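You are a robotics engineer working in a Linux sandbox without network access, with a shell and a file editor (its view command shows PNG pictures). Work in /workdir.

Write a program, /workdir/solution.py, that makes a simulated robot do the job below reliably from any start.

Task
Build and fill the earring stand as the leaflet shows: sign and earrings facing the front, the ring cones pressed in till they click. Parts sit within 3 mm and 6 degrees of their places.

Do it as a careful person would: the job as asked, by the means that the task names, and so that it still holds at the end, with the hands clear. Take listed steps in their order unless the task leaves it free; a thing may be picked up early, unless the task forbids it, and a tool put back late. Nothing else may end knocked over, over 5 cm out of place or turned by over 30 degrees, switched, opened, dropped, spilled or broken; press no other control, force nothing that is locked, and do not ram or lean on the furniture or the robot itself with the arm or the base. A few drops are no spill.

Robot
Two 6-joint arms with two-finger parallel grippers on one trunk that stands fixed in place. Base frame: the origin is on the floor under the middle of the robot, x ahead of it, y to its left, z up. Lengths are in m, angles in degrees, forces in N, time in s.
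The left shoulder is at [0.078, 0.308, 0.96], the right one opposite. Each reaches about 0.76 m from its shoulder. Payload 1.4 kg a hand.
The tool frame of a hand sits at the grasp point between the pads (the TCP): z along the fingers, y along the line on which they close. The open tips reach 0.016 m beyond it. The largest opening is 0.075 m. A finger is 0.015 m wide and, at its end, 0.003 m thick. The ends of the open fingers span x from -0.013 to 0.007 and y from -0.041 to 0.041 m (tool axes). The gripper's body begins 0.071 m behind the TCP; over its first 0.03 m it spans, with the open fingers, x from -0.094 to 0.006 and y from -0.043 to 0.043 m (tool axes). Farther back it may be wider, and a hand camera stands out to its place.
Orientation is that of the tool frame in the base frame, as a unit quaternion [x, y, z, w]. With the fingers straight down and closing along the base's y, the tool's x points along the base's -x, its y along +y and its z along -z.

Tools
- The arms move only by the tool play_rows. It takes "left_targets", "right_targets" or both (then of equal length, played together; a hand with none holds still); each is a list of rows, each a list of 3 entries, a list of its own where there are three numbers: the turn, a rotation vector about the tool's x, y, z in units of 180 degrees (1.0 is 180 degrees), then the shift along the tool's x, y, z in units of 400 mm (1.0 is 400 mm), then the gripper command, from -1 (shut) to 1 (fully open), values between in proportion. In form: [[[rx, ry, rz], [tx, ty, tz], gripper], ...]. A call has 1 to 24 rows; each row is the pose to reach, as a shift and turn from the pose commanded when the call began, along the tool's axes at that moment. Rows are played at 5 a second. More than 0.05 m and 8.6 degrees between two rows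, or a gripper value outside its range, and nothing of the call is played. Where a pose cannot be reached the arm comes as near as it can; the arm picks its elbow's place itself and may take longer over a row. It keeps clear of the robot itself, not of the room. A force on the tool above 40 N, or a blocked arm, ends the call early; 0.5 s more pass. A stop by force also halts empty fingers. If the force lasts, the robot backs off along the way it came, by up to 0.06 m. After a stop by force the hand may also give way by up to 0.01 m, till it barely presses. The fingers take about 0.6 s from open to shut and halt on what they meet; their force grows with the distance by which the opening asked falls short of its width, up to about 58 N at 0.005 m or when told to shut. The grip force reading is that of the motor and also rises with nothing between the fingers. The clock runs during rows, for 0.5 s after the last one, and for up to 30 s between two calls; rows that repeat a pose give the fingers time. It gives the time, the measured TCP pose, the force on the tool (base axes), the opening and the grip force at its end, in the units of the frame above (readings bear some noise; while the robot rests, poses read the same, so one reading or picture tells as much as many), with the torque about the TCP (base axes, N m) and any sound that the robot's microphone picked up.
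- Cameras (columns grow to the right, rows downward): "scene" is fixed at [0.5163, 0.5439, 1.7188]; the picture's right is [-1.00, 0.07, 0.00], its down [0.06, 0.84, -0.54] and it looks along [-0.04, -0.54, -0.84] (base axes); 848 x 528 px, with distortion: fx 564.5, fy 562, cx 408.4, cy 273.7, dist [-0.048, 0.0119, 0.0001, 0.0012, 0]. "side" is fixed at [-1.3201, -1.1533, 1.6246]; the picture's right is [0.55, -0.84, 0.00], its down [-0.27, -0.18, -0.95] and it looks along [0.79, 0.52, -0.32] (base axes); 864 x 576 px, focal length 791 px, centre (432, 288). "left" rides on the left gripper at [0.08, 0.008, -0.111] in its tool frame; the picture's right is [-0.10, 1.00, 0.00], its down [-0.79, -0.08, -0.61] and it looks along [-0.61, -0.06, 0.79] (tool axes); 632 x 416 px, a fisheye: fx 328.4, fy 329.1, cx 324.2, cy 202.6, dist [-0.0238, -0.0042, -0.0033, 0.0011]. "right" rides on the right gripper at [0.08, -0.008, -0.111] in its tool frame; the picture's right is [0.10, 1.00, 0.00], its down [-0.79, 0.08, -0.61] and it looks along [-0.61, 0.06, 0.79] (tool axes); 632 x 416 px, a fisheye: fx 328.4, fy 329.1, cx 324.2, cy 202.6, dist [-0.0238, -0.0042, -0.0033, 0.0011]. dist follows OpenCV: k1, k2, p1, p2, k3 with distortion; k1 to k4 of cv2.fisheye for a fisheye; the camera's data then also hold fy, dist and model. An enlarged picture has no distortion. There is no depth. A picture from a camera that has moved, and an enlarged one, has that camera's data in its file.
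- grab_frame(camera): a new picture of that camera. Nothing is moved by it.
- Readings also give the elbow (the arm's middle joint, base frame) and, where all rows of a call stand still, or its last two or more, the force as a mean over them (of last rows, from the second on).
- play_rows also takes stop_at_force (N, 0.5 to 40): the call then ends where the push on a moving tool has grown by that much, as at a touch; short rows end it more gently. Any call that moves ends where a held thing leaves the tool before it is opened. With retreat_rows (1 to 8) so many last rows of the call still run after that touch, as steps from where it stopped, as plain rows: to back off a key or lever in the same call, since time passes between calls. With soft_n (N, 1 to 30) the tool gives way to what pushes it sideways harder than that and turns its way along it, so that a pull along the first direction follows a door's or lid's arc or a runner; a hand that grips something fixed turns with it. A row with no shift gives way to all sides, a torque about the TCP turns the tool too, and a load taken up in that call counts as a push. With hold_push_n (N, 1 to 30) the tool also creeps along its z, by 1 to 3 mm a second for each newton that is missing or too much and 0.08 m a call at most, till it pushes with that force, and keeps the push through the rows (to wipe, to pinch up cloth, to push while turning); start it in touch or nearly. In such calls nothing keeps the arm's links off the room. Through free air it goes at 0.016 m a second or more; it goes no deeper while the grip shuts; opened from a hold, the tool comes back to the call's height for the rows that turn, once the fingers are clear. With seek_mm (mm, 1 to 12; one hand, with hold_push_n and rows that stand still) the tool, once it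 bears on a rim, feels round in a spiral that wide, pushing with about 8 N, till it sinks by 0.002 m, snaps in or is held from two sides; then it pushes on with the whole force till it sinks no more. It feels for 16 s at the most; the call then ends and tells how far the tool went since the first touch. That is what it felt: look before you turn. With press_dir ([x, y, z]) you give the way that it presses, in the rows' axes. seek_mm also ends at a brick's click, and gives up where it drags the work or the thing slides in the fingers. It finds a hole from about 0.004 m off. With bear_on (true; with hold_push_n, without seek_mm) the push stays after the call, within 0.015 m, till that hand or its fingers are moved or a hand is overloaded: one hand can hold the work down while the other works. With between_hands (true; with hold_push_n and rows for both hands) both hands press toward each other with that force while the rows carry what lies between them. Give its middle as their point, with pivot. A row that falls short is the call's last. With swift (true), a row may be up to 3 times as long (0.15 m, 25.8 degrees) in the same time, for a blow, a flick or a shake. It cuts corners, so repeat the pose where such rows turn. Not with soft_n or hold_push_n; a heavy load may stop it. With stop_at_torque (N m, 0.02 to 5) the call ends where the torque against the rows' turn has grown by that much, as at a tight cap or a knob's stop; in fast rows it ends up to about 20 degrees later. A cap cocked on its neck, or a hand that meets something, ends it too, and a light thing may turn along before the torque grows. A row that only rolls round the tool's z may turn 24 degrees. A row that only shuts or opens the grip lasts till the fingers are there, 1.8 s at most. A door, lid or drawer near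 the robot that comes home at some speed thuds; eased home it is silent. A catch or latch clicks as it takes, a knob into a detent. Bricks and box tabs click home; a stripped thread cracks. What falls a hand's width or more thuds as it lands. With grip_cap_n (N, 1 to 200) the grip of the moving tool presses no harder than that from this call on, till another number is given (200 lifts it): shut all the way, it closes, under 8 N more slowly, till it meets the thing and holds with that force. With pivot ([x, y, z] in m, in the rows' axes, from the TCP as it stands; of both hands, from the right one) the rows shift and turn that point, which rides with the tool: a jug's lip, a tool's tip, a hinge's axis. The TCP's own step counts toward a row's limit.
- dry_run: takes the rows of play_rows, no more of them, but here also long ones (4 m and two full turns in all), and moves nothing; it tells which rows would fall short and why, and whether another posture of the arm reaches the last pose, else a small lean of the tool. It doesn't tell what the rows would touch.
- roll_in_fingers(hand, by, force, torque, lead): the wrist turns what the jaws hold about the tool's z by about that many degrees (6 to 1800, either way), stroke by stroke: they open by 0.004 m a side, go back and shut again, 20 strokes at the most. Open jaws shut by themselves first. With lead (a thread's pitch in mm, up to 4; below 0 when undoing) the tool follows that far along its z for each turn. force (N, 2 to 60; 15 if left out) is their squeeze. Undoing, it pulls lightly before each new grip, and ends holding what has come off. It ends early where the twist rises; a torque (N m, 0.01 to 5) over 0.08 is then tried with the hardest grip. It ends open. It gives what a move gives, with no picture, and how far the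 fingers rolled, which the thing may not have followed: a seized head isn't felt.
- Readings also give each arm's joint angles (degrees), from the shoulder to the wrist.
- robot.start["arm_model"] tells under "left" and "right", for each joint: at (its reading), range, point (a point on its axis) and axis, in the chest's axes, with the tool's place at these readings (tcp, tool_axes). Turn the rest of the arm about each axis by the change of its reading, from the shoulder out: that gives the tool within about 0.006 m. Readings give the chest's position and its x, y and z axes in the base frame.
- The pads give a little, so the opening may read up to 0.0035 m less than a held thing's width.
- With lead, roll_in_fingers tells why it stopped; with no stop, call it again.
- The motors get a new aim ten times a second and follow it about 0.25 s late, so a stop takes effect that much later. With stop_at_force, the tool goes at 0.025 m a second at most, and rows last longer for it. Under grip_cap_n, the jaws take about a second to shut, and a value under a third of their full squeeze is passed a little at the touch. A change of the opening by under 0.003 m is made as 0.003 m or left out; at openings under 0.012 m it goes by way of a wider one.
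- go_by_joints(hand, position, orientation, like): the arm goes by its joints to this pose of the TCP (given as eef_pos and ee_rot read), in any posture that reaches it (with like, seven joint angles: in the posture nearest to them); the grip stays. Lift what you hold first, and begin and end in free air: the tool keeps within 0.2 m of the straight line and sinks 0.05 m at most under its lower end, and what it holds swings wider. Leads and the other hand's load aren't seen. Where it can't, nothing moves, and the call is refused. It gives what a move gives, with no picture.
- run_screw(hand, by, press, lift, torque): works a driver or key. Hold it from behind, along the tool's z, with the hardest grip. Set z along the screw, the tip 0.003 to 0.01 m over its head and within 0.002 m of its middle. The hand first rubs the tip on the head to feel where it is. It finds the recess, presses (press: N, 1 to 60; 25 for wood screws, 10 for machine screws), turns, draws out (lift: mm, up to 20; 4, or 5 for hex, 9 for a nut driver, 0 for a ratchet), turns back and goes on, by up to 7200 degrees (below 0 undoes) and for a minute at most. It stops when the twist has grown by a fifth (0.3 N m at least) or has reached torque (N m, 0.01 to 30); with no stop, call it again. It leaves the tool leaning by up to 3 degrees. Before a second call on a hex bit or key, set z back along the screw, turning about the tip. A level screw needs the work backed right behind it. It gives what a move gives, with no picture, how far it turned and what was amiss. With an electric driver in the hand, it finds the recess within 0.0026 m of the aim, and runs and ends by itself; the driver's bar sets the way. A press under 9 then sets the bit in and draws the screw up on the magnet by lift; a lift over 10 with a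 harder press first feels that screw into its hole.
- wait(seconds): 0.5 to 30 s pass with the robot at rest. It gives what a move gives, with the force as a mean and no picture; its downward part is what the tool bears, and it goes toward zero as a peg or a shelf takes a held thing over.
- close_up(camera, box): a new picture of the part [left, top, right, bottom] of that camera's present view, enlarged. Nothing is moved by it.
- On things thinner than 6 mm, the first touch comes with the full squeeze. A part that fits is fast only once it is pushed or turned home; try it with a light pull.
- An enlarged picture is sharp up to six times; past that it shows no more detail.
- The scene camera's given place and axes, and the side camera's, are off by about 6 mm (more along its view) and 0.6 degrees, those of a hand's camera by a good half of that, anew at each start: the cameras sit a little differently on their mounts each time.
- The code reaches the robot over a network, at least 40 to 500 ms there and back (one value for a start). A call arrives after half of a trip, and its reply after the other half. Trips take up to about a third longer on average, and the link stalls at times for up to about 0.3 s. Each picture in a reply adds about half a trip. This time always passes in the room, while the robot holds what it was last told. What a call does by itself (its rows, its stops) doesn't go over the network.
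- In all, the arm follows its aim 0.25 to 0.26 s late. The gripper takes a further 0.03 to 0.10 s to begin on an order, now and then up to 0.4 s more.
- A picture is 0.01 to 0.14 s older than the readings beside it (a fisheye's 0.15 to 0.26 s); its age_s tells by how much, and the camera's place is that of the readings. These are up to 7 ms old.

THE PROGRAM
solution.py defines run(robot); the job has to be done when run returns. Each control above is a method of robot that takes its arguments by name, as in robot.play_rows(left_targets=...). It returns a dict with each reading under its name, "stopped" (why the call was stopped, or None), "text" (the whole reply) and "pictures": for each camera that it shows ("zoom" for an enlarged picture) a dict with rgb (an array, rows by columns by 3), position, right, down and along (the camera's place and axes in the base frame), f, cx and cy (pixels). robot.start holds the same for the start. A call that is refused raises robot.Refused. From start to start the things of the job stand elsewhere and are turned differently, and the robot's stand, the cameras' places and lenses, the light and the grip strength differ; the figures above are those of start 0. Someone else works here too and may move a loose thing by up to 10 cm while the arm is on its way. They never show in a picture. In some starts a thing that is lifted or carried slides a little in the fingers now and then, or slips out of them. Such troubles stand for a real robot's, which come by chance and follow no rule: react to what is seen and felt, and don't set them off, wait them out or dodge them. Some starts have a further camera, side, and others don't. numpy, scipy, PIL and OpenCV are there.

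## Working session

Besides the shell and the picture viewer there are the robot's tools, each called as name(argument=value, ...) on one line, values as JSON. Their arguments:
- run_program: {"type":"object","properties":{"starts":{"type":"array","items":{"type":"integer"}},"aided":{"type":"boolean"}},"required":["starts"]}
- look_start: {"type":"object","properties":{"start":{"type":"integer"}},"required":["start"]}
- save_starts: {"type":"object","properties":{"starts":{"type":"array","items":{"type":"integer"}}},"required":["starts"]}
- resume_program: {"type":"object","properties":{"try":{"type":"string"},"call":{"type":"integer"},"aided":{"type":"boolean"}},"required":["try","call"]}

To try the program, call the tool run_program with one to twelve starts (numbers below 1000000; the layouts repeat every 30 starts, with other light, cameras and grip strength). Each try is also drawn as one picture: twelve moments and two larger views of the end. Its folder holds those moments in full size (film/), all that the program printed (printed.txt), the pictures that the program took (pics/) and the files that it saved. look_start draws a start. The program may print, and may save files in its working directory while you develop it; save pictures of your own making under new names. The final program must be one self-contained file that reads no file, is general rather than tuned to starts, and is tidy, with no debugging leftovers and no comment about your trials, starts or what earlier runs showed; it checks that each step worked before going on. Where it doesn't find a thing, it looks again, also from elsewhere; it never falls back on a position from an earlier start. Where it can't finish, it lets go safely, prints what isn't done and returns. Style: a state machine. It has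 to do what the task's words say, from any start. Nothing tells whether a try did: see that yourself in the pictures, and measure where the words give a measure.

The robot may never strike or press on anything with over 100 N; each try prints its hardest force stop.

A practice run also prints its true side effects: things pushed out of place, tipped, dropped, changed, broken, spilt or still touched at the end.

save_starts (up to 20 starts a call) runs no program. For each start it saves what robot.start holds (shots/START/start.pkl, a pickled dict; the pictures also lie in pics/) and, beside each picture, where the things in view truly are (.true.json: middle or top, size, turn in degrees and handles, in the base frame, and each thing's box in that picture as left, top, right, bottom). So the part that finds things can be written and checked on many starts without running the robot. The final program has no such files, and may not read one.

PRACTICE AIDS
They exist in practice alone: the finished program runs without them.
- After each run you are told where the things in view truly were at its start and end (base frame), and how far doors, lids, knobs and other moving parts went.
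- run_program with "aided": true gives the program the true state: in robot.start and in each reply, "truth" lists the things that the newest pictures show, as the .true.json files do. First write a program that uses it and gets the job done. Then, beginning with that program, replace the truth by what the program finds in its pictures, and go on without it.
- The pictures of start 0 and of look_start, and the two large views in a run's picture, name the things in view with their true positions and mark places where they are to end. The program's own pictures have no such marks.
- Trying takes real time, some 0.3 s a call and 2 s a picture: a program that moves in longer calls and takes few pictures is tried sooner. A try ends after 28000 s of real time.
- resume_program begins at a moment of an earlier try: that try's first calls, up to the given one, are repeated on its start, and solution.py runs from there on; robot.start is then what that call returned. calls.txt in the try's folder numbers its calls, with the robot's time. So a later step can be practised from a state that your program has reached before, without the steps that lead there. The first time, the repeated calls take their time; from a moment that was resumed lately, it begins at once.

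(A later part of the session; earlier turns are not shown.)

```bash
cd /workdir && wc -l src/*.py && cat dev/core && cat src/a_base.py src/b_shapes.py
```

```text
   143 src/a_base.py
   249 src/b_shapes.py
   146 src/b_shapes_dev.py
    86 src/c_finder.py
   279 src/c_vision.py
   185 src/d_arm.py
    20 src/d_screen.py
    64 src/dev.py
    19 src/devview.py
   509 src/e_bench.py
    30 src/exp_arm.py
   565 src/f_job.py
  2295 total
src/a_base.py src/b_shapes.py src/c_vision.py src/c_finder.py src/d_arm.py src/e_bench.py src/f_job.py
import math
from collections import namedtuple
from dataclasses import dataclass
from functools import cached_property, lru_cache
from itertools import product

import cv2
import numpy as np
from scipy.spatial import ConvexHull
from scipy.spatial.transform import Rotation

MM = 0.001
DEG = math.pi / 180
EX, EY, EZ = np.eye(3)


def rot(vector):
    return cv2.Rodrigues(np.asarray(vector, float))[0]


def rotvec(matrix):
    sine = np.array([matrix[2, 1] - matrix[1, 2], matrix[0, 2] - matrix[2, 0], matrix[1, 0] - matrix[0, 1]]) / 2
    angle = math.atan2(np.linalg.norm(sine), (np.trace(matrix[:3, :3]) - 1) / 2)
    return sine / np.sinc(angle / math.pi) if angle < 3 else Rotation.from_matrix(matrix[:3, :3]).as_rotvec()


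def pose(position=(0, 0, 0), rotation=None):
    result = np.eye(4)
    result[:3, 3] = position
    if rotation is not None:
        result[:3, :3] = rotation
    return result


def inv(frame):
    return pose(-frame[:3, :3].T @ frame[:3, 3], frame[:3, :3].T)


def apply(frame, points):
    return np.asarray(points, float) @ frame[:3, :3].T + frame[:3, 3]


def shifted(frame, shift):
    return pose(frame[:3, 3] + shift, frame[:3, :3])


def blend(a, b, share):
    turn = rotvec(b[:3, :3] @ a[:3, :3].T)
    return pose(a[:3, 3] + share * (b[:3, 3] - a[:3, 3]), rot(share * turn) @ a[:3, :3])


def difference(a, b):
    """The shift and the turn that take pose b to pose a."""
    return np.r_[a[:3, 3] - b[:3, 3], rotvec(a[:3, :3] @ b[:3, :3].T)]


def gap(a, b):
    """Distance and angle between two poses."""
    return np.linalg.norm(difference(a, b).reshape(2, 3), axis=1)


def hand_turn(yaw=0.0, lean=0.0, tip=0.0):
    """Fingers down, turned about the vertical, leaned about the closing line and tipped sideways (degrees)."""
    return rot(EZ * yaw * DEG) @ rot(EX * tip * DEG) @ rot(-EY * lean * DEG) @ np.diag([-1.0, 1.0, -1.0])


def raised(frame, height):
    return shifted(frame, height * MM * EZ)


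def at(x=0.0, y=0.0, z=0.0, rotation=None):
    """A pose from millimetres."""
    return pose(np.array([x, y, z]) * MM, rotation)


def turned(degrees, axis=EZ):
    return rot(axis * degrees * DEG)


class Trouble(Exception):
    """A step did not work out."""


class Moved(Trouble):
    """A part has been found in another pose than the plan counted on."""


class Chain:
    """Kinematics of one arm, from the robot's own arm model."""

    JOINTS = [0, 1, 3, 4, 5, 6]
    BENT_ELBOW = 28 * DEG

    def __init__(self, model, chest):
        self.zero = np.array(model["at"])[self.JOINTS] * DEG
        self.limits = np.array(model["range"])[self.JOINTS].T * DEG
        self.limits[0, 2] = self.BENT_ELBOW
        self.points = apply(chest, np.array(model["point"])[self.JOINTS])
        axes = np.array(model["axis"])[self.JOINTS] @ chest[:3, :3].T
        self.axes = axes / np.linalg.norm(axes, axis=1, keepdims=True)
        tool = Rotation.from_matrix(np.array(model["tool_axes"]).T).as_matrix()
        self.tool = chest @ pose(model["tcp"], tool)

    def jacobian(self, angles):
        """The tool's pose, and how each joint shifts and turns it."""
        rotation, origin = np.eye(3), np.zeros(3)
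        points, axes = np.empty((6, 3)), np.empty((6, 3))
        for i in range(6):
            points[i], axes[i] = rotation @ self.points[i] + origin, rotation @ self.axes[i]
            rotation = rotation @ rot(self.axes[i] * (angles[i] - self.zero[i]))
            origin = points[i] - rotation @ self.points[i]
        tool = pose(origin, rotation) @ self.tool
        return tool, np.vstack([np.cross(axes, tool[:3, 3] - points).T, axes.T])

    def forward(self, angles):
        return self.jacobian(angles)[0]

    def solve(self, target, seed):
        """Joint angles that bring the tool to a pose or near it; of the joints' ranges only the elbow's is kept."""
        angles = np.array(seed, float)
        for _ in range(25):
            tool, jacobian = self.jacobian(angles)
            error = difference(target, tool)
            if np.abs(error).max() < 1e-5:
                break
            step = np.linalg.solve(jacobian.T @ jacobian + 2e-5 * np.eye(6), jacobian.T @ error)
            if angles[2] <= self.BENT_ELBOW and step[2] < 0:
                jacobian[:, 2] = 0
                step = np.linalg.solve(jacobian.T @ jacobian + 2e-5 * np.eye(6), jacobian.T @ error)
            angles += step * min(1.0, 0.4 / (np.abs(step).max() + 1e-9))
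            angles[2] = max(angles[2], self.BENT_ELBOW)
        return (angles + math.pi) % (2 * math.pi) - math.pi

    def posture(self, target):
        """The joint angles for a pose, with the elbow up."""
        bearing = math.atan2(*(target[:3, 3] - self.points[0])[1::-1])
        seed = np.array([bearing, 15 * DEG, 110 * DEG, 35 * DEG, 90 * DEG, 0])
        seed[5] = rotvec(inv(self.forward(seed)) @ target)[2]
        return self.solve(target, seed)

    def margin(self, angles):
        """How far the nearest joint is from its end; an elbow that is nearly straight counts as nearer."""
        return np.minimum((angles - self.limits[0]) / [1, 1, 4.5, 1, 1, 1], self.limits[1] - angles).min()


# ---------------------------------------------------------------- the kit's shapes (mm)


class Shape:
    """Straight edges to look for, and boxes that hide what lies behind them. Built in mm."""

    hides_itself = True

    def __init__(self):
        self.edges, self.dark, self.boxes = np.zeros((0, 2, 3)), np.zeros((0, 3)), []

    def outline(self, eye):
        return self.edges, self.dark

    def lines(self, starts, ends, dark=0.0):
        self.edges = np.concatenate([self.edges, np.stack([starts, ends], 1) * MM])
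        self.dark = np.concatenate([self.dark, np.broadcast_to(dark, (len(starts), 3))])
        return self

    def solid(self, low, high):
        self.boxes.append(((np.array(low) + 0.04) * MM, (np.array(high) - 0.04) * MM))
        return self

    def chain(self, corners):
        corners = np.array(corners, float)
        return self.lines(corners[:-1], corners[1:])

    def prism(self, corners, depth):
        corners = np.array(corners, float)
        following = np.roll(corners, -1, 0)
        return self.lines(corners, following).lines(corners + depth, following + depth).lines(corners, corners + depth)

    def block(self, x0, x1, y0, y1, z0, z1):
        self.prism([(x0, y0, z0), (x1, y0, z0), (x1, y1, z0), (x0, y1, z0)], (z1 - z0) * EZ)
        return self.solid((x0, y0, z0), (x1, y1, z1))

    def opening(self, corners):
        """The rim of a dark slot or hole."""
        corners = np.array(corners, float)
        following = np.roll(corners, -1, 0)
        return self.lines(corners, following, corners.mean(0) - (corners + following) / 2)

    def slot(self, x, y, z, half_x, half_y):
        return self.opening([(x + i * half_x, y + j * half_y, z) for i, j in ((-1, -1), (1, -1), (1, 1), (-1, 1))])

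    def board(self, along, half, tops, bottoms):
        """A board cut in steps. tops and bottoms alternate places along it with the heights between them."""
        across = np.abs(np.cross(along, EZ)) * half
        sides = [[(side[i + j], side[i + 1]) for i in range(0, len(side) - 1, 2) for j in (0, 2)]
                 for side in (tops, bottoms)]
        self.prism([s * along + z * EZ - across for s, z in sides[0] + sides[1][::-1]], 2 * across)
        cuts = sorted(set(tops[::2] + bottoms[::2]))
        for start, end in zip(cuts, cuts[1:]):
            top, bottom = (side[2 * np.searchsorted(side[::2], (start + end) / 2) - 1] for side in (tops, bottoms))
            self.solid(start * along - across + bottom * EZ, end * along + across + top * EZ)
        return self

    @cached_property
    def bounds(self):
        boxes = np.array(self.boxes)
        return boxes[:, 0].min(0), boxes[:, 1].max(0)

    @cached_property
    def points(self):
        return np.concatenate([box_points(low, high, 7 * MM) for low, high in self.boxes])

    def distance(self, points, limit):
        """How near the points come to the shape, up to a limit; below zero inside it."""
        low, high = self.bounds
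        points = points[((points > low - limit) & (points < high + limit)).all(1)]
        if not len(points):
            return limit
        boxes = np.array(self.boxes)
        outside = np.maximum(boxes[:, 0] - points[:, None], points[:, None] - boxes[:, 1])
        return min(limit, (np.linalg.norm(np.maximum(outside, 0), axis=2) + np.minimum(outside.max(2), 0)).min())


def box_points(low, high, pitch):
    """Points all over a box's surface."""
    axes = [np.linspace(a, b, max(2, math.ceil((b - a) / pitch) + 1)) for a, b in zip(low, high)]
    grid = np.stack(np.meshgrid(*axes), -1).reshape(-1, 3)
    return grid[(np.isclose(grid, low) | np.isclose(grid, high)).any(1)]


def circle(x, y, z, radius, count=16):
    angles = np.arange(count) * 2 * math.pi / count
    radius = radius * (1 + (math.pi / count) ** 2 / 3)
    return np.column_stack([x + radius * np.cos(angles), y + radius * np.sin(angles), np.full(count, z)])


class Turned(Shape):
    """A turned part, given by (height, radius) pairs; its outline depends on the eye's place."""

    hides_itself = False

    def __init__(self, profile):
        super().__init__()
        self.profile = np.array(profile, float)
        heights = np.linspace(0, self.profile[-1, 0], 6)
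        for low, high in zip(heights, heights[1:]):
            radius = 0.9 * np.interp(low, *self.profile.T)
            self.solid((-radius, -radius, low), (radius, radius, high))

    def outline(self, eye):
        eye = eye / MM
        bearing, distance = math.atan2(eye[1], eye[0]), math.hypot(eye[0], eye[1])
        edges = []
        for (z0, r0), (z1, r1) in zip(self.profile, self.profile[1:]):
            cosine = (r0 + (r1 - r0) * (eye[2] - z0) / (z1 - z0)) / distance
            width = math.acos(np.clip(cosine, -1, 1))
            if abs(cosine) < 1:
                for angle in (bearing - width, bearing + width):
                    edges.append([(r * math.cos(angle), r * math.sin(angle), z) for z, r in ((z0, r0), (z1, r1))])
        z, radius = self.profile[0]
        arc = [(radius * math.cos(a), radius * math.sin(a), z) for a in bearing + np.linspace(-1.4, 1.4, 11)]
        edges += zip(arc, arc[1:])
        return np.array(edges) * MM, np.zeros((len(edges), 3))


CHEEK_X, CHEEK_Y, TAB_DEPTH = -49, 98, 14
STEPS = [(17, 22), (55, 50), (93, 78)]
STEP_NOTCH, RAIL_NOTCH, RAIL_HEIGHT, RAIL_HALF = 6, 5, 22, 112.8
FORK, FORK_DEPTH, SIGN_NOTCH = (126, 165), 18, 12
CARD_PITCH, CARD_DEPTH = 62, 11
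HOLE_X, HOLE_Y, PEG = -72, 85, 11
BASE_HEIGHT, HOLDER_HEIGHT, TRAY_HEIGHT, TABLE_HEIGHT = 19, 15, 12, 740
STRIPS_X, STRIPS_Y = (-52.2, 2.8, 57.8), (-339, -267, -195)


def notched(half, width, depth):
    """The lower side of a board that is notched where it crosses the two cheeks."""
    return [-half, 0, -CHEEK_Y - width, depth, -CHEEK_Y + width, 0, CHEEK_Y - width, depth, CHEEK_Y + width, 0, half]


def base_shape():
    shape = Shape().block(-95, 95, -125, 125, -BASE_HEIGHT, 0)
    for side in (-1, 1):
        shape.slot(15, side * CHEEK_Y, 0, 40.3, 3.3).opening(circle(HOLE_X, side * HOLE_Y, 0, 5.4))
    return shape


def cheek_shape():
    tops = [0]
    for (middle, height), end in zip(STEPS, (36, 74, 108)):
        tops += [height, middle - 8.5, height - STEP_NOTCH, middle + 8.5, height, end]
    tops += [FORK[1], FORK[0] - 3, FORK[1] - FORK_DEPTH, FORK[0] + 3, FORK[1], 140]
    return Shape().board(EX, 2.9, tops, [0, 0, 24, -TAB_DEPTH, 104, 0, 140])


def rail_shape():
    shape = Shape().board(EY, 7.95, [-RAIL_HALF, RAIL_HEIGHT, RAIL_HALF], notched(RAIL_HALF, 3.7, RAIL_NOTCH))
    for place in (-1, 0, 1):
        shape.slot(0, place * CARD_PITCH, RAIL_HEIGHT, 1.3, 22.6)
    return shape


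def card_shape():
    shape = Shape().solid((-1, -22, 0), (1, 22, 56)).chain([(-1, -19, 56), (-1, 19, 56)])
    return shape.chain([(-1, y, z) for y, z in ((-22, 53), (-22, 3), (-20, 0), (20, 0), (22, 3), (22, 53))])


def tray_shape():
    """The tray with what is fixed to it: strips for the cards and the sign, a holder for cheeks and cones."""
    shape = Shape().solid((-207, -400, -100), (122, 400, -2))
    for inset in (0, 5):
        x0, x1, y = -207 + inset, 122 - inset, 400 - inset
        shape.chain([(x0, -y, -1.7), (x1, -y, -1.7), (x1, y, -1.7), (x0, y, -1.7), (x0, -y, -1.7)])
    for x in STRIPS_X:
        shape.block(x - 8.1, x + 8.1, -369, -165, 0, HOLDER_HEIGHT)
        for y in STRIPS_Y:
            shape.slot(x, y, HOLDER_HEIGHT, 1.4, 23.1)
    return shape.block(-62.2, 73, 170, 325, 0, HOLDER_HEIGHT).block(-92, 88, 345, 365.3, 0, 13)


BASE, CHEEK, RAIL, CARD, TRAY = base_shape(), cheek_shape(), rail_shape(), card_shape(), tray_shape()
SIGN = Shape().board(EY, 2.4, [-115, 41.8, 115], notched(115, 3.5, SIGN_NOTCH))
CONE = Turned([(0, 13), (15, 13), (50, 3.1)])
TABLE = Shape().solid((-235, -900, -200), (600, 900, -TRAY_HEIGHT)).solid((170, -400, 0), (400, 400, 250))
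TRUNK = Shape().solid((-90, -435, 760), (172, 435, 850)).solid((-45, -45, 850), (45, 45, 1700))
TRUNK.solid((20, 250, 850), (135, 365, 1250)).solid((20, -365, 850), (135, -250, 1250))


# ---------------------------------------------------------------- the hand's shape (mm, tool axes)

FINGER_BACK = np.array([(16, -4.5), (-17, -34), (-39, -61), (-47, -95), (-60, -96)])
FINGER_THICKNESS = np.array([(16, 1.6), (10, 3.1), (-13, 7.1), (-50, 23), (-60, 24)])
FINGER_FRONT = 6.5
PALM = [((-97, -44, -86), (7, 44, -58)), ((-74, -29, -185), (-16, 29, -86)), ((66, -24, -134), (98, 24, -102)),
        ((-16, -14, -150), (80, 14, -120))]
PALM_POINTS = np.concatenate([box_points(*box, pitch) for box, pitch in zip(PALM, (6, 11, 8, 11))]) * MM


def finger_section(z):
    """Where a finger's back lies, and how thick the finger is, at a place along it."""
    return [np.interp(-z, -table[:, 0], table[:, 1]) for table in (FINGER_BACK, FINGER_THICKNESS)]


@lru_cache(maxsize=None)
def finger_points(opening):
    points = []
    for z in range(16, -57, -4):
        back, thickness = finger_section(z)
        for x in np.linspace(FINGER_FRONT, back, 2 + int((FINGER_FRONT - back) / 4)):
            points += [(x, opening / 2, z), (x, opening / 2 + thickness, z)]
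    return np.concatenate([points, np.array(points) * [1, -1, 1]]) * MM


@lru_cache(maxsize=None)
def hand_shape(opening):
    shape = Shape()
    for low, high in PALM:
        shape.solid(low, high)
    for z in range(4, -57, -12):
        back, thickness = finger_section(z)
        for y in (opening / 2, -opening / 2 - thickness):
            shape.solid((back, y, z), (FINGER_FRONT, y + thickness, z + 12))
    return shape


def finger_outlines(opening):
    """The edges of the fingers that the hand's own camera sees against the background."""
    shape = Shape()
    for side in (1, -1):
        for edge in ([(6.5, 1.8, 15), (6.5, 3.1, 10), (6.5, 7.1, -13), (6.5, 20.6, -45)],
                     [(-5.4, 0.2, 15), (-16.1, 0.15, 3), (-34, 1.3, -17), (-45, 2.5, -26)]):
            shape.chain((np.array(edge) + EY * opening / 2) * [1, side, 1])
    return shape


def hand_screen(tool_in_camera, opening):
    """A test for points (in the camera's frame) that the camera's own gripper hides."""
    fingers = finger_points(round(opening))
    pieces = [box_points((-97, -50, -86), (8, 50, -56), 200) * MM]
    for side in (1, -1):
        finger = fingers[side * fingers[:, 1] >= 0]
        pieces += [finger[finger[:, 2] > -17 * MM], finger[finger[:, 2] < -11 * MM]]
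    hulls = [ConvexHull(apply(tool_in_camera, points)).equations for points in pieces]

    def screen(points):
        result = np.zeros(len(points), bool)
        for planes in hulls:
            rate = points @ planes[:, :3].T + 1e-12
            share = (1.3 * MM - planes[:, 3]) / rate
            result |= np.where(rate < 0, share, 0).max(1) < np.where(rate > 0, share, 1).min(1)
        return result

    return screen
```

```bash
cd /workdir && cat src/c_vision.py
```

```text
# ---------------------------------------------------------------- vision


Sight = namedtuple("Sight", "views camera screen grey", defaults=[None])


def no_screen(points):
    return np.zeros(len(points), bool)


class View:
    """One picture with its lens."""

    def __init__(self, picture):
        axes = np.array([picture["right"], picture["down"], picture["along"]]).T
        self.frame = pose(picture["position"], Rotation.from_matrix(axes).as_matrix())
        self.focal = np.array([picture["f"], picture.get("fy", picture["f"])])
        self.centre = np.array([picture["cx"], picture["cy"]]) - 0.5
        self.model = picture.get("model")
        self.dist = picture.get("dist")
        self.rgb = np.asarray(picture["rgb"], np.float32)
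        self.size = np.array(self.rgb.shape[1::-1])
        self.tone = cv2.GaussianBlur(self.rgb, (0, 0), 0.7) + 20

    def project(self, points):
        """Pixels of points given in the camera's frame."""
        flat = points[..., :2] / np.maximum(points[..., 2:], 1e-3)
        r2 = (flat ** 2).sum(-1, keepdims=True)
        if self.model == "fisheye":
            r = np.sqrt(r2) + 1e-9
            angle = np.arctan(r)
            flat = flat * angle * np.polyval(np.r_[self.dist[::-1], 1], angle ** 2) / r
        elif self.model == "radial":
            k1, k2, p1, p2, k3 = self.dist
            r2 = np.minimum(r2, 1.5)
            x, y = flat[..., :1], flat[..., 1:]
            skew = np.concatenate([2 * p1 * x * y + p2 * (r2 + 2 * x * x), p1 * (r2 + 2 * y * y) + 2 * p2 * x * y], -1)
            flat = flat * (1 + r2 * (k1 + r2 * (k2 + r2 * k3))) + skew
        return flat * self.focal + self.centre

    def shows(self, points, border=3):
        pixels = self.project(points)
        inside = ((pixels > border) & (pixels < self.size - 1 - border)).all(-1)
        return inside & (points[..., 2] > 0.5 * np.linalg.norm(points, axis=-1))

    def sample(self, image, pixels):
        flat = pixels.reshape(len(pixels), -1, 2).astype(np.float32)
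        values = cv2.remap(image, flat, None, cv2.INTER_LINEAR, borderMode=cv2.BORDER_REPLICATE)
        return values.reshape(pixels.shape[:-1] + image.shape[2:])


def spread(shift=(0, 0, 0), turn=(0, 0, 0), about=(0, 0, 0)):
    """How far a pose may be off, in mm and degrees: one column for each free motion."""
    matrix = np.diag(np.r_[np.array(shift) * MM, np.array(turn) * DEG])
    matrix[:3, 3:] = np.cross(about, matrix[3:, 3:].T).T
    return matrix[:, np.abs(matrix).sum(0) > 0]


def carried(motions, frame):
    """The same motions, given in the axes of a frame that rides along."""
    shifts = motions[:3] + np.cross(motions[3:].T, frame[:3, 3]).T
    return np.vstack([frame[:3, :3].T @ shifts, frame[:3, :3].T @ motions[3:]])


class Body:
    """A shape with a pose in its parent's frame (the robot's without one)."""

    def __init__(self, shape, local, parent=None):
        self.shape, self.local, self.parent = shape, local, parent

    @property
    def frame(self):
        return self.local if self.parent is None else self.parent.frame @ self.local

    def lineage(self):
        return [self] + ([] if self.parent is None else self.parent.lineage())


def nudged(frame, motion):
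    return frame @ pose(motion[:3], rot(motion[3:]))


def hidden(points, eye, body):
    """Which points the body hides from the eye."""
    if not body.shape.boxes:
        return np.zeros(len(points), bool)
    to_body = inv(body.frame)
    starts = apply(to_body, points)
    rays = apply(to_body, eye) - starts
    scale = 1 / np.where(np.abs(rays) < 1e-9, 1e-9, rays)

    def cross(low, high):
        a, b = (low - starts) * scale, (high - starts) * scale
        return np.maximum(np.minimum(a, b).max(1), 0) < np.minimum(np.maximum(a, b).min(1), 1)

    result = cross(*body.shape.bounds)
    return np.any([cross(*box) for box in body.shape.boxes], 0) if result.any() else result


def colours_at(sight, points, blockers):
    """The logarithms of the colours that the wide picture shows at those of the points that it can see."""
    view, eye = sight.views[0], sight.camera.frame
    seen = apply(inv(eye), points)
    clear = view.shows(seen) & ~sight.screen(seen) & ~np.any([hidden(points, eye[:3, 3], body) for body in blockers], 0)
    return np.log(view.sample(view.tone, view.project(seen[clear]))) if clear.any() else np.zeros((0, 3))


def likeness(colours, tint):
    """From 0 to 1: how near colours come to a tint of red to green, blue to green and brightness, shade allowed for."""
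    red, blue, light = colours[..., 0] - colours[..., 1], colours[..., 2] - colours[..., 1], colours.mean(-1) - tint[2]
    off = ((red - tint[0]) ** 2 + (blue - tint[1]) ** 2) / 0.13 ** 2 + (light / np.where(light > 0, 0.3, 0.7)) ** 2
    return 1 / (1 + (off / 2.5) ** 3)


class Marks:
    """Points on the model edges that a view shows, each with the picture's edges found beside it."""

    CANDIDATES = 5

    def __init__(self, view, sight, bodies, pitch, blockers=()):
        self.view, self.camera = view, sight.camera
        eye, to_camera = self.camera.frame[:3, 3], inv(self.camera.frame)
        ends, owners, dark = [], [], []
        for index, body in enumerate(bodies):
            edges, sides = body.shape.outline(apply(inv(body.frame), eye))
            ends.append(apply(body.frame, edges))
            dark.append(sides @ body.frame[:3, :3].T)
            owners.append(np.full(len(edges), index))
        ends, owners, dark = np.concatenate(ends), np.concatenate(owners), np.concatenate(dark)
        rays = ends - eye
        rays /= np.linalg.norm(rays, axis=2, keepdims=True)
        lengths = np.linalg.norm(rays[:, 0] - rays[:, 1], axis=1) * view.focal[0]
        counts = np.where(lengths > 4, np.maximum(1, lengths // pitch), 0).astype(int)
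        edge = np.repeat(np.arange(len(ends)), counts)
        share = (np.arange(len(edge)) - np.repeat(np.cumsum(counts) - counts, counts) + 0.5) / counts[edge]
        points = ends[edge, 0] + share[:, None] * (ends[edge, 1] - ends[edge, 0])
        seen = apply(to_camera, points)
        keep = view.shows(seen) & ~sight.screen(seen)
        edge, share, points = edge[keep], share[keep], points[keep]
        keep = np.ones(len(edge), bool)
        for index, body in enumerate([*bodies, *blockers]):
            tested = keep & ((owners[edge] != index) | body.shape.hides_itself)
            keep[tested] = ~hidden(points[tested], eye, body)
        self.edge, self.share, self.points = edge[keep], share[keep], points[keep]
        self.owner = owners[self.edge]
        along = (ends[self.edge, 1] - ends[self.edge, 0]) @ to_camera[:3, :3].T
        seen = apply(to_camera, self.points)
        self.pixels = view.project(seen)
        slope = np.stack([view.project(seen + 1e-5 * axis) - self.pixels for axis in np.eye(3)], -1) / 1e-5
        self.tangent = np.einsum("nij,nj->ni", slope, along)
        self.tangent /= np.linalg.norm(self.tangent, axis=1, keepdims=True) + 1e-12
        self.normal = self.tangent[:, ::-1] * [1, -1]
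        self.gain = np.einsum("ni,nij->nj", self.normal, slope) @ to_camera[:3, :3]
        self.polarity = np.sign(np.einsum("ni,ni->n", self.gain, dark[self.edge]))
        crowd = np.bincount(self.edge, minlength=1)[self.edge]
        self.say = np.sqrt(12 / (4 + crowd))
        self.leeway = np.hypot(1.1, 0.3 * MM * np.linalg.norm(self.gain, axis=1))
        self.noise = np.sqrt(0.5 ** 2 + crowd * (0.12 ** 2 + (0.1 * MM) ** 2 * (self.gain ** 2).sum(1)))

    def slopes(self, node, doubt, bodies):
        """How the marks move across their edges with each free motion of one node."""
        moved = np.array([node in body.lineage() for body in bodies], float) - (node in self.camera.lineage())
        frame = node.frame
        gain = self.gain @ frame[:3, :3]
        arms = apply(inv(frame), self.points)
        return moved[self.owner, None] * (np.hstack([gain, np.cross(arms, gain)]) @ doubt)

    def search(self, reach):
        """Offsets and strengths of the sharpest colour steps within reach of each mark."""
        radius = int(reach.max()) + 4
        steps = np.arange(-radius, radius + 1)
        grid = (self.pixels[:, None, None] + steps[None, :, None, None] * self.normal[:, None, None]
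                + np.linspace(-2.4, 2.4, 5)[None, None, :, None] * self.tangent[:, None, None])
        profile = self.view.sample(self.view.tone, grid).mean(2)
        change = np.gradient(profile, axis=1)
        light = change.mean(2)
        strength = np.sqrt(light ** 2 + 1.5 * ((change - light[..., None]) ** 2).mean(2))
        strength *= np.where(light * self.polarity[:, None] > 0, 0.15, 1.0)
        left, middle, right = strength[:, 2:-4], strength[:, 3:-3], strength[:, 4:-2]
        sharp = (middle - 0.8 * np.minimum(strength[:, :-6], strength[:, 6:])) / profile[:, 3:-3].mean(2) - 0.003
        offsets = steps[3:-3] + 0.5 * (left - right) / np.minimum(left - 2 * middle + right, -1e-9)
        peak = (middle > left) & (middle >= right) & (sharp > 0) & (np.abs(steps[3:-3]) <= reach[:, None])
        value = np.where(peak, sharp / (np.abs(sharp) + 0.02), 0)
        best = np.argsort(-value * np.exp(-0.5 * (steps[3:-3] / reach[:, None]) ** 2), axis=1)[:, :self.CANDIDATES]
        return np.take_along_axis(np.where(peak, offsets, 0), best, 1), np.take_along_axis(value, best, 1)


class Fit:
    """Moves the camera and the bodies, within the doubt about each, till the model edges lie on the pictures'."""

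    def __init__(self, sights, bodies, doubts, blockers=(), rounds=3, starts=1500):
        self.sights, self.bodies, self.doubts, self.blockers = sights, bodies, doubts, blockers
        self.columns = np.cumsum([0] + [doubt.shape[1] for doubt in doubts.values()])
        self.before = [node.local for node in doubts]
        self.state = np.zeros(self.columns[-1])
        self.random = np.random.default_rng(0)
        self.support = np.zeros(len(bodies))
        self.count = np.zeros(len(bodies), int)
        self.evidence = 0.0
        for index in range(rounds):
            if not self.improve(0.3 ** index, starts if index == 0 else starts // 8, index == rounds - 1):
                break

    def improve(self, share, starts, last):
        self.marks = [Marks(view, sight, self.bodies, 8 if last else 14, self.blockers)
                      for sight in self.sights for view in sight.views]
        self.marks = [marks for marks in self.marks if len(marks.edge)]
        if not self.marks:
            return False
        slopes = [np.hstack([marks.slopes(*pair, self.bodies) for pair in self.doubts.items()]) for marks in self.marks]
        reach = [np.clip(3 * share * np.linalg.norm(slope, axis=1), 5, 90) for slope in slopes]
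        found = [marks.search(limit) for marks, limit in zip(self.marks, reach)]
        self.offsets, self.values = (np.concatenate(part).astype(np.float32) for part in zip(*found))
        self.slope, reach = np.concatenate(slopes), np.concatenate(reach)
        self.noise = np.concatenate([marks.noise for marks in self.marks])
        step = self.best_step(share, starts, reach)
        self.place(self.state + step)
        owner = np.concatenate([marks.owner for marks in self.marks])
        self.weight, self.target = self.match(step[None], 1.2)
        self.miss = self.target[0] - self.slope @ step
        self.count = np.bincount(owner, minlength=len(self.bodies))
        near = self.match(step[None], np.concatenate([marks.leeway for marks in self.marks]))[0][0]
        self.support = np.bincount(owner, near, len(self.bodies)) / np.maximum(self.count, 1)
        self.evidence = (near - 0.4) @ np.concatenate([marks.say for marks in self.marks])
        return True

    def match(self, steps, width, rows=slice(None)):
        """For each trial step: every mark's best picture edge, as a weight and an offset."""
        offsets = self.offsets[rows]
        miss = (offsets - (steps @ self.slope[rows].T).astype(np.float32)[..., None]) / np.reshape(width, (-1, 1))
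        weights = self.values[rows] * np.exp(-0.5 * miss ** 2)
        best = weights.argmax(2)
        return weights.max(2), offsets[np.arange(len(offsets)), best]

    def merit(self, steps, width, rows=slice(None)):
        worth = self.noise[rows] ** -0.5
        agreement = self.match(steps, width, rows)[0] @ worth * (self.noise ** -0.5).sum() / worth.sum()
        return agreement - 0.5 * ((self.state + steps) ** 2).sum(1)

    def best_step(self, share, starts, reach):
        """Tries many poses, lets the most promising ones settle on the edges, and keeps the best."""
        rows = self.random.permutation(len(reach))[:350]
        steps = share * self.random.standard_normal((starts, len(self.state)))
        steps[0] = 0
        ranks = np.argsort(-self.merit(steps, np.maximum(reach[rows] / 12, 1.5), rows))
        steps = steps[np.r_[0, ranks[:max(4, starts // 60)]]]
        for scale in (8, 8, 12, 12, 18, 25, 35, 50, 100, 100):
            steps = self.settle(steps, np.maximum(reach / scale, 1.3))
        steps = steps[[self.merit(steps, 1.3).argmax()]]
        for _ in range(4):
            steps = self.settle(steps, 1.0)
        return steps[0]

    def settle(self, steps, width):
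        weights, targets = self.match(steps, width)
        weights = weights / (self.noise ** 2 + (np.asarray(width) - 1.0) ** 2)
        weighted = weights[:, None, :] * self.slope.T
        matrices = weighted @ self.slope + np.eye(len(self.state))
        return np.linalg.solve(matrices, weighted @ targets[..., None] - self.state[:, None])[..., 0]

    def place(self, state):
        self.state = state
        for (node, doubt), local, first in zip(self.doubts.items(), self.before, self.columns):
            node.local = nudged(local, doubt @ state[first:first + doubt.shape[1]])

    def undo(self):
        self.place(np.zeros_like(self.state))

    @property
    def convincing(self):
        return self.agreement()[0] > 0.5 or self.evidence > 80

    def agreement(self, whole=None):
        """How well the pictures bear out a body with all that it carries (0 to 1), and on how many marks."""
        chosen = [i for i, body in enumerate(self.bodies) if whole is None or whole in body.lineage()]
        count = self.count[chosen].sum()
        return (self.support[chosen] @ self.count[chosen]) / max(count, 1), count
```

```bash
cd /workdir && cat src/c_finder.py src/d_arm.py
```

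```text
class Finder:
    """Lays a picture's edges flat on level planes, to find a known outline anywhere in a region (mm) of a frame."""

    def __init__(self, sight, frame, region, known=(), tint=None, cell=2.0):
        self.view, self.screen, self.frame, self.cell = sight.views[0], sight.screen, frame, cell
        self.to_camera = inv(sight.camera.frame) @ frame
        self.grid = np.stack(np.meshgrid(*(np.arange(low, high, cell) for low, high in region), indexing="ij"), -1)
        self.unexplained = np.ones(self.view.rgb.shape[:2], np.float32)
        if tint is not None:
            patches = cv2.erode(likeness(np.log(self.view.tone) - sight.grey, tint).astype(np.float32), np.ones((3, 3)))
            self.unexplained = cv2.dilate(patches, np.ones((9, 9)))
        for pixel in Marks(self.view, sight, known, 2).pixels if known else ():
            cv2.circle(self.unexplained, tuple(np.round(pixel).astype(int).tolist()), 1, 0.0, -1)
        self.fields = {}

    def field(self, height):
        """The edges in one plane, as vectors at twice their angle."""
        if height not in self.fields:
            points = apply(self.to_camera, np.dstack([self.grid, np.full(self.grid.shape[:2], height)]) * MM)
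            pixels = self.view.project(points)
            tone = cv2.GaussianBlur(np.log(self.view.sample(self.view.tone, pixels)), (0, 0), 0.6)
            slope = np.gradient(tone, axis=0) + 1j * np.gradient(tone, axis=1)
            light = slope.mean(2)
            field = light ** 2 + 3 * ((slope - light[..., None]) ** 2).mean(2)
            strength = np.sqrt(np.abs(field))
            ridge = np.maximum(strength - 0.9 * cv2.GaussianBlur(strength, (0, 0), 1.5) - 0.001, 0)
            weight = ridge / (ridge + 0.006) * self.view.shows(points) * self.view.sample(self.unexplained, pixels)
            weight[weight > 0] *= ~self.screen(points[weight > 0])
            field *= weight / (np.abs(field) + 1e-12)
            self.fields[height] = cv2.GaussianBlur(np.dstack([field.real, field.imag]).astype(np.float32), (0, 0), 0.7)
        return self.fields[height]

    def scores(self, edges):
        """For each place in the region, the length (mm) of these level edges that the picture shows there."""
        total = 0
        heights = np.round(edges[:, 0, 2])
        for height in np.unique(heights):
            cells, vectors = [], []
            for start, end in edges[heights == height, :, :2] / self.cell:
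                way = complex(*(end - start))
                count = math.ceil(abs(way))
                cells.append(start + (np.arange(count)[:, None] + 0.5) / count * (end - start))
                vectors += [-way ** 2 / abs(way) / count * self.cell] * count
            cells, vectors = np.round(np.concatenate(cells)).astype(int), np.array(vectors)
            half = np.abs(cells).max(0)
            kernel = np.zeros((*(2 * half + 1), 2), np.float32)
            np.add.at(kernel, tuple((cells + half).T), np.column_stack([vectors.real, vectors.imag]))
            padded = np.pad(self.field(height), [(half[0],) * 2, (half[1],) * 2, (0, 0)])
            total = total + cv2.matchTemplate(padded, kernel, cv2.TM_CCORR)
        return total

    def best(self, edges, yaws, count):
        """The best places for level edges (mm) at any of some turns, as (score, level frame), each well apart."""
        score, choice = np.full(self.grid.shape[:2], -np.inf), np.zeros(self.grid.shape[:2])
        for yaw in yaws:
            trial = self.scores(edges @ turned(yaw).T)
            score, choice = np.maximum(score, trial), np.where(trial > score, yaw, choice)
        found = []
        for _ in range(count):
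            cell = np.unravel_index(score.argmax(), score.shape)
            found.append((score[cell], self.frame @ at(*self.grid[cell], 0, turned(choice[cell]))))
            offset = (self.grid - self.grid[cell]) @ turned(choice[cell])[:2, :2]
            score[(np.abs(offset) < np.abs(edges[..., :2]).max((0, 1)) / 2 + 4).all(2)] = -np.inf
        return found


def laid_down(shape, rotation):
    """The pose in which a shape, so turned, lies on level ground with its middle over the origin."""
    points = shape.points @ rotation.T
    low, high = points.min(0), points.max(0)
    return pose(-np.r_[(low + high)[:2] / 2, low[2]], rotation)


def length_of(edges):
    return np.linalg.norm(edges[:, 1] - edges[:, 0], axis=1).sum()


def top_edges(shape, frame):
    """The level edges (mm) of a shape in a pose that can be seen from any side above it."""
    edges = apply(frame, shape.edges)
    edges = edges[np.abs(edges[:, 0, 2] - edges[:, 1, 2]) < 0.1 * MM]
    middles, body = edges.mean(1), Body(shape, frame)
    covered = [hidden(middles, np.array([x, y, 9.0]), body) for x, y in ((2, 2), (2, -2), (-2, 2), (-2, -2))]
    return edges[~np.any(covered, 0)] / MM


# ---------------------------------------------------------------- arms


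class Arm:
    """Moves one hand to true poses, and learns from its camera how far the joints' readings are off."""

    SWING = np.array([1.1, 0, 0, 0, 1.2, 1.2]) * DEG
    STIFFNESS = np.array([80, 80, 80, 10, 10, 10])
    BACKLASH = np.array([0.25, 0.08, 0.08, 0.1, 0.15, 0.15]) * DEG

    def __init__(self, robot, side):
        start = robot.start
        self.robot, self.side = robot, side
        self.chain = Chain(start["arm_model"][side], pose(start["chest position"], np.array(start["chest axes"]).T))
        self.camera = Body(None, np.eye(4))
        self.sights = np.zeros((0, 12))
        self.kernel_inverse = np.zeros((0, 0))
        self.mount = self.built_mount = inv(self.reading_in(start)) @ View(start["pictures"][side]).frame
        self.read(start)
        self.command, self.slack = self.angles, np.zeros(6)
        self.opening = 75.0
        self.load, self.held_width = None, 0.0
        self.heard = ""
        self.grey = None

    @property
    def tool(self):
        return self.camera.local @ inv(self.mount)

    @property
    def body(self):
        return Body(hand_shape(round(self.width)), inv(self.mount), self.camera)

    def reading_in(self, reply):
        return pose(reply[self.side + "_eef_pos"], Rotation.from_quat(reply[self.side + "_ee_rot"]).as_matrix())

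    def read(self, reply):
        seed = np.array(reply[self.side + "_joint angles"])[Chain.JOINTS] * DEG
        self.width = reply[self.side + "_grip_width"] / MM
        self.take_reading(self.reading_in(reply), seed)

    def take_reading(self, reading, seed):
        self.angles = self.chain.solve(reading, seed)
        self.camera.local = self.chain.forward(self.angles + self.offset(self.angles)) @ self.mount

    @staticmethod
    def kernel(a, b):
        """How alike the joints' errors are in two postures."""
        squares = (((a[:, None] - b) / DEG * [1, 1, 0.7, 0.6, 0.6, 0.3]) ** 2).sum(2)
        return (1.8 ** 2 + 0.6 ** 2 * np.exp(-squares / (2 * 25 ** 2)) + 0.15 ** 2 * np.exp(-squares / 32)) * DEG ** 2

    def offset(self, angles):
        return (self.kernel(angles[None], self.sights[:, :6]) @ self.kernel_inverse @ self.sights[:, 6:])[0]

    def camera_doubt(self):
        here, likeness = self.angles[None], self.kernel(self.angles[None], self.sights[:, :6])
        variance = (self.kernel(here, here) - likeness @ self.kernel_inverse @ likeness.T)[0, 0]
        tool, jacobian = self.chain.jacobian(self.angles)
        motions = carried(np.kron(np.eye(2), tool[:3, :3].T) @ jacobian, self.mount)
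        return motions * np.sqrt(variance + self.BACKLASH ** 2)

    def learn(self):
        """Takes the camera's fitted place as a measure of the joints' errors in this posture."""
        sight = np.r_[self.angles, self.chain.solve(self.tool, self.angles) - self.angles]
        distinct = np.abs(self.sights[:, :6] - self.angles).max(1) > 1.5 * DEG
        self.sights = np.vstack([self.sights[distinct][-80:], sight])
        postures = self.sights[:, :6]
        self.kernel_inverse = np.linalg.inv(self.kernel(postures, postures) + (0.1 * DEG) ** 2 * np.eye(len(postures)))

    def pictures(self, focus=None, size=240):
        """The hand camera's picture, and an enlarged part of it around a point."""
        wide = View(self.robot.grab_frame(camera=self.side)["pictures"][self.side])
        self.take_reading(wide.frame @ inv(self.built_mount), self.angles)
        if focus is None:
            return [wide]
        corner = np.clip(wide.project(apply(inv(self.camera.frame), focus)) - size / 2, 0, wide.size - 1 - size)
        box = [int(value) for value in np.r_[corner, corner + size]]
        return [wide, View(self.robot.close_up(camera=self.side, box=box)["pictures"]["zoom"])]

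    def find_mount(self, views):
        """Finds where the camera truly sits, from the open fingers in its pictures."""
        camera, fingers = Body(None, self.built_mount), Body(finger_outlines(self.width), np.eye(4))
        fit = Fit([Sight(views, camera, no_screen)], [fingers], {camera: spread((3, 3, 3.5), (0.3, 0.3, 0.3))}, starts=800)
        if fit.agreement()[0] > 0.4:
            self.camera.local = self.tool @ camera.local
            self.mount = camera.local

    def posture(self, tool):
        """The joint readings at which the tool would truly be at this pose, and their margin in degrees."""
        angles = self.chain.posture(tool)
        if gap(self.chain.forward(angles), tool)[0] > MM:
            return angles, -90.0
        angles = angles - self.offset(angles)
        return angles, self.chain.margin(angles) / DEG

    def drive(self, tool):
        """The joint command for a true pose near the present one."""
        angles = self.chain.solve(tool, self.angles)
        if gap(self.chain.forward(angles), tool)[0] > 10 * MM:
            raise Trouble(f"a pose is out of the {self.side} arm's reach")
        return angles - self.offset(angles) + self.slack

    def play(self, commands, opening=None, strict=True, **options):
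        """Plays joint commands, one to a row."""
        self.opening = self.opening if opening is None else float(np.clip(opening, 0, 75))
        low, high = self.chain.limits + np.array([[1.0], [-1.0]]) * DEG
        path = [self.command]
        for command in np.clip(commands, low, high):
            steps = gap(self.chain.forward(path[-1]), self.chain.forward(command)) / (45 * MM, 7.5 * DEG)
            path += list(np.linspace(path[-1], command, int(steps.max()) + 2)[1:])
        for first in range(1, len(path), 24):
            from_start = inv(self.chain.forward(self.command))
            moves = [from_start @ self.chain.forward(command) for command in path[first:first + 24]]
            rows = [[(rotvec(m) / math.pi).tolist(), (m[:3, 3] / 0.4).tolist(), self.opening / 37.5 - 1] for m in moves]
            reply = self.robot.play_rows(**{self.side + "_targets": rows}, **options)
            self.read(reply)
            self.heard += str(reply.get("heard", ""))
            self.command = path[first + len(rows) - 1]
            if reply["stopped"] or "out of reach" in reply["text"]:
                self.resume(reply)
                if not strict:
                    return
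                raise Trouble(f"the {self.side} arm fell short: {reply['stopped'] or 'out of reach'}")

    def resume(self, reply):
        """After a call that ended early, makes the place where the arm stands its command."""
        self.command = self.angles
        if "now the measured one" in reply["text"]:
            return
        try:
            self.read(self.robot.go_by_joints(hand=self.side, position=list(reply[self.side + "_eef_pos"]),
                                              orientation=list(reply[self.side + "_ee_rot"]),
                                              like=list(reply[self.side + "_joint angles"])))
        except self.robot.Refused:
            pass

    def set_grip(self, opening, force=200):
        self.play([self.command] * 4, opening, grip_cap_n=force)

    def slide(self, tool, step=4.0):
        """A straight move, in steps of so many millimetres."""
        start = self.tool
        distance, angle = gap(start, tool)
        count = int(max(distance / MM, 2 * angle / DEG) / step) + 2
        self.play([self.drive(blend(start, tool, share)) for share in np.linspace(0, 1, count)[1:]])

    def land(self, tool, height=12.0):
        """Comes down onto a pose; each joint arrives from the same side every time, so that it repeats well."""
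        above = self.drive(raised(tool, height))
        swing = [above + share * self.SWING for share in (0, 0, 1, 1, 1, 0.7, 0.45, 0.25, 0.1, 0)]
        self.play(swing + [self.drive(raised(tool, z)) for z in np.r_[np.linspace(height, 0, 9)[1:], 0]])

    def correct(self, aimed, gain=1.0, limit=3.0):
        """Allows for how far the tool has ended from the aimed pose."""
        error = np.linalg.solve(self.chain.jacobian(self.angles)[1], difference(self.tool, aimed))
        self.slack = np.clip(self.slack - gain * error, -limit * DEG, limit * DEG)

    def yielding(self, angles, point, force):
        """How far the soft joints give way when the hand pushes at a point with a force."""
        tool, jacobian = self.chain.jacobian(angles)
        return jacobian.T @ np.r_[force, np.cross(point - tool[:3, 3], force)] / self.STIFFNESS

    def push(self, frame, point, force, rows, strict=True):
        """Leads the load toward a pose, in which it would push with a point of it and a force (N)."""
        tool = frame @ self.grip_pose()
        command = self.drive(tool) + self.yielding(self.chain.solve(tool, self.angles), apply(frame, point), force)
        self.play(list(np.linspace(self.command, command, rows + 1)[1:]) + [command], strict=strict)

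    def relax(self):
        """Stops pressing on whatever the hand or its load touches."""
        self.play(np.linspace(self.command, self.angles, 4)[1:])

    def hold(self, part, grip):
        """Takes a part on: the fingers have centred it, but along them it sits where the hand happened to be."""
        off = inv(part.frame @ grip) @ self.tool
        grip = grip @ pose(off[:3, 3] * [1, 0, 1], rot(rotvec(off) * EY))
        self.load = part
        part.parent, part.local = self.camera, inv(grip @ self.mount)
        self.held_width = self.width

    def grip_pose(self):
        """The tool's pose in the frame of the part that it holds."""
        return inv(self.mount @ self.load.local)
```

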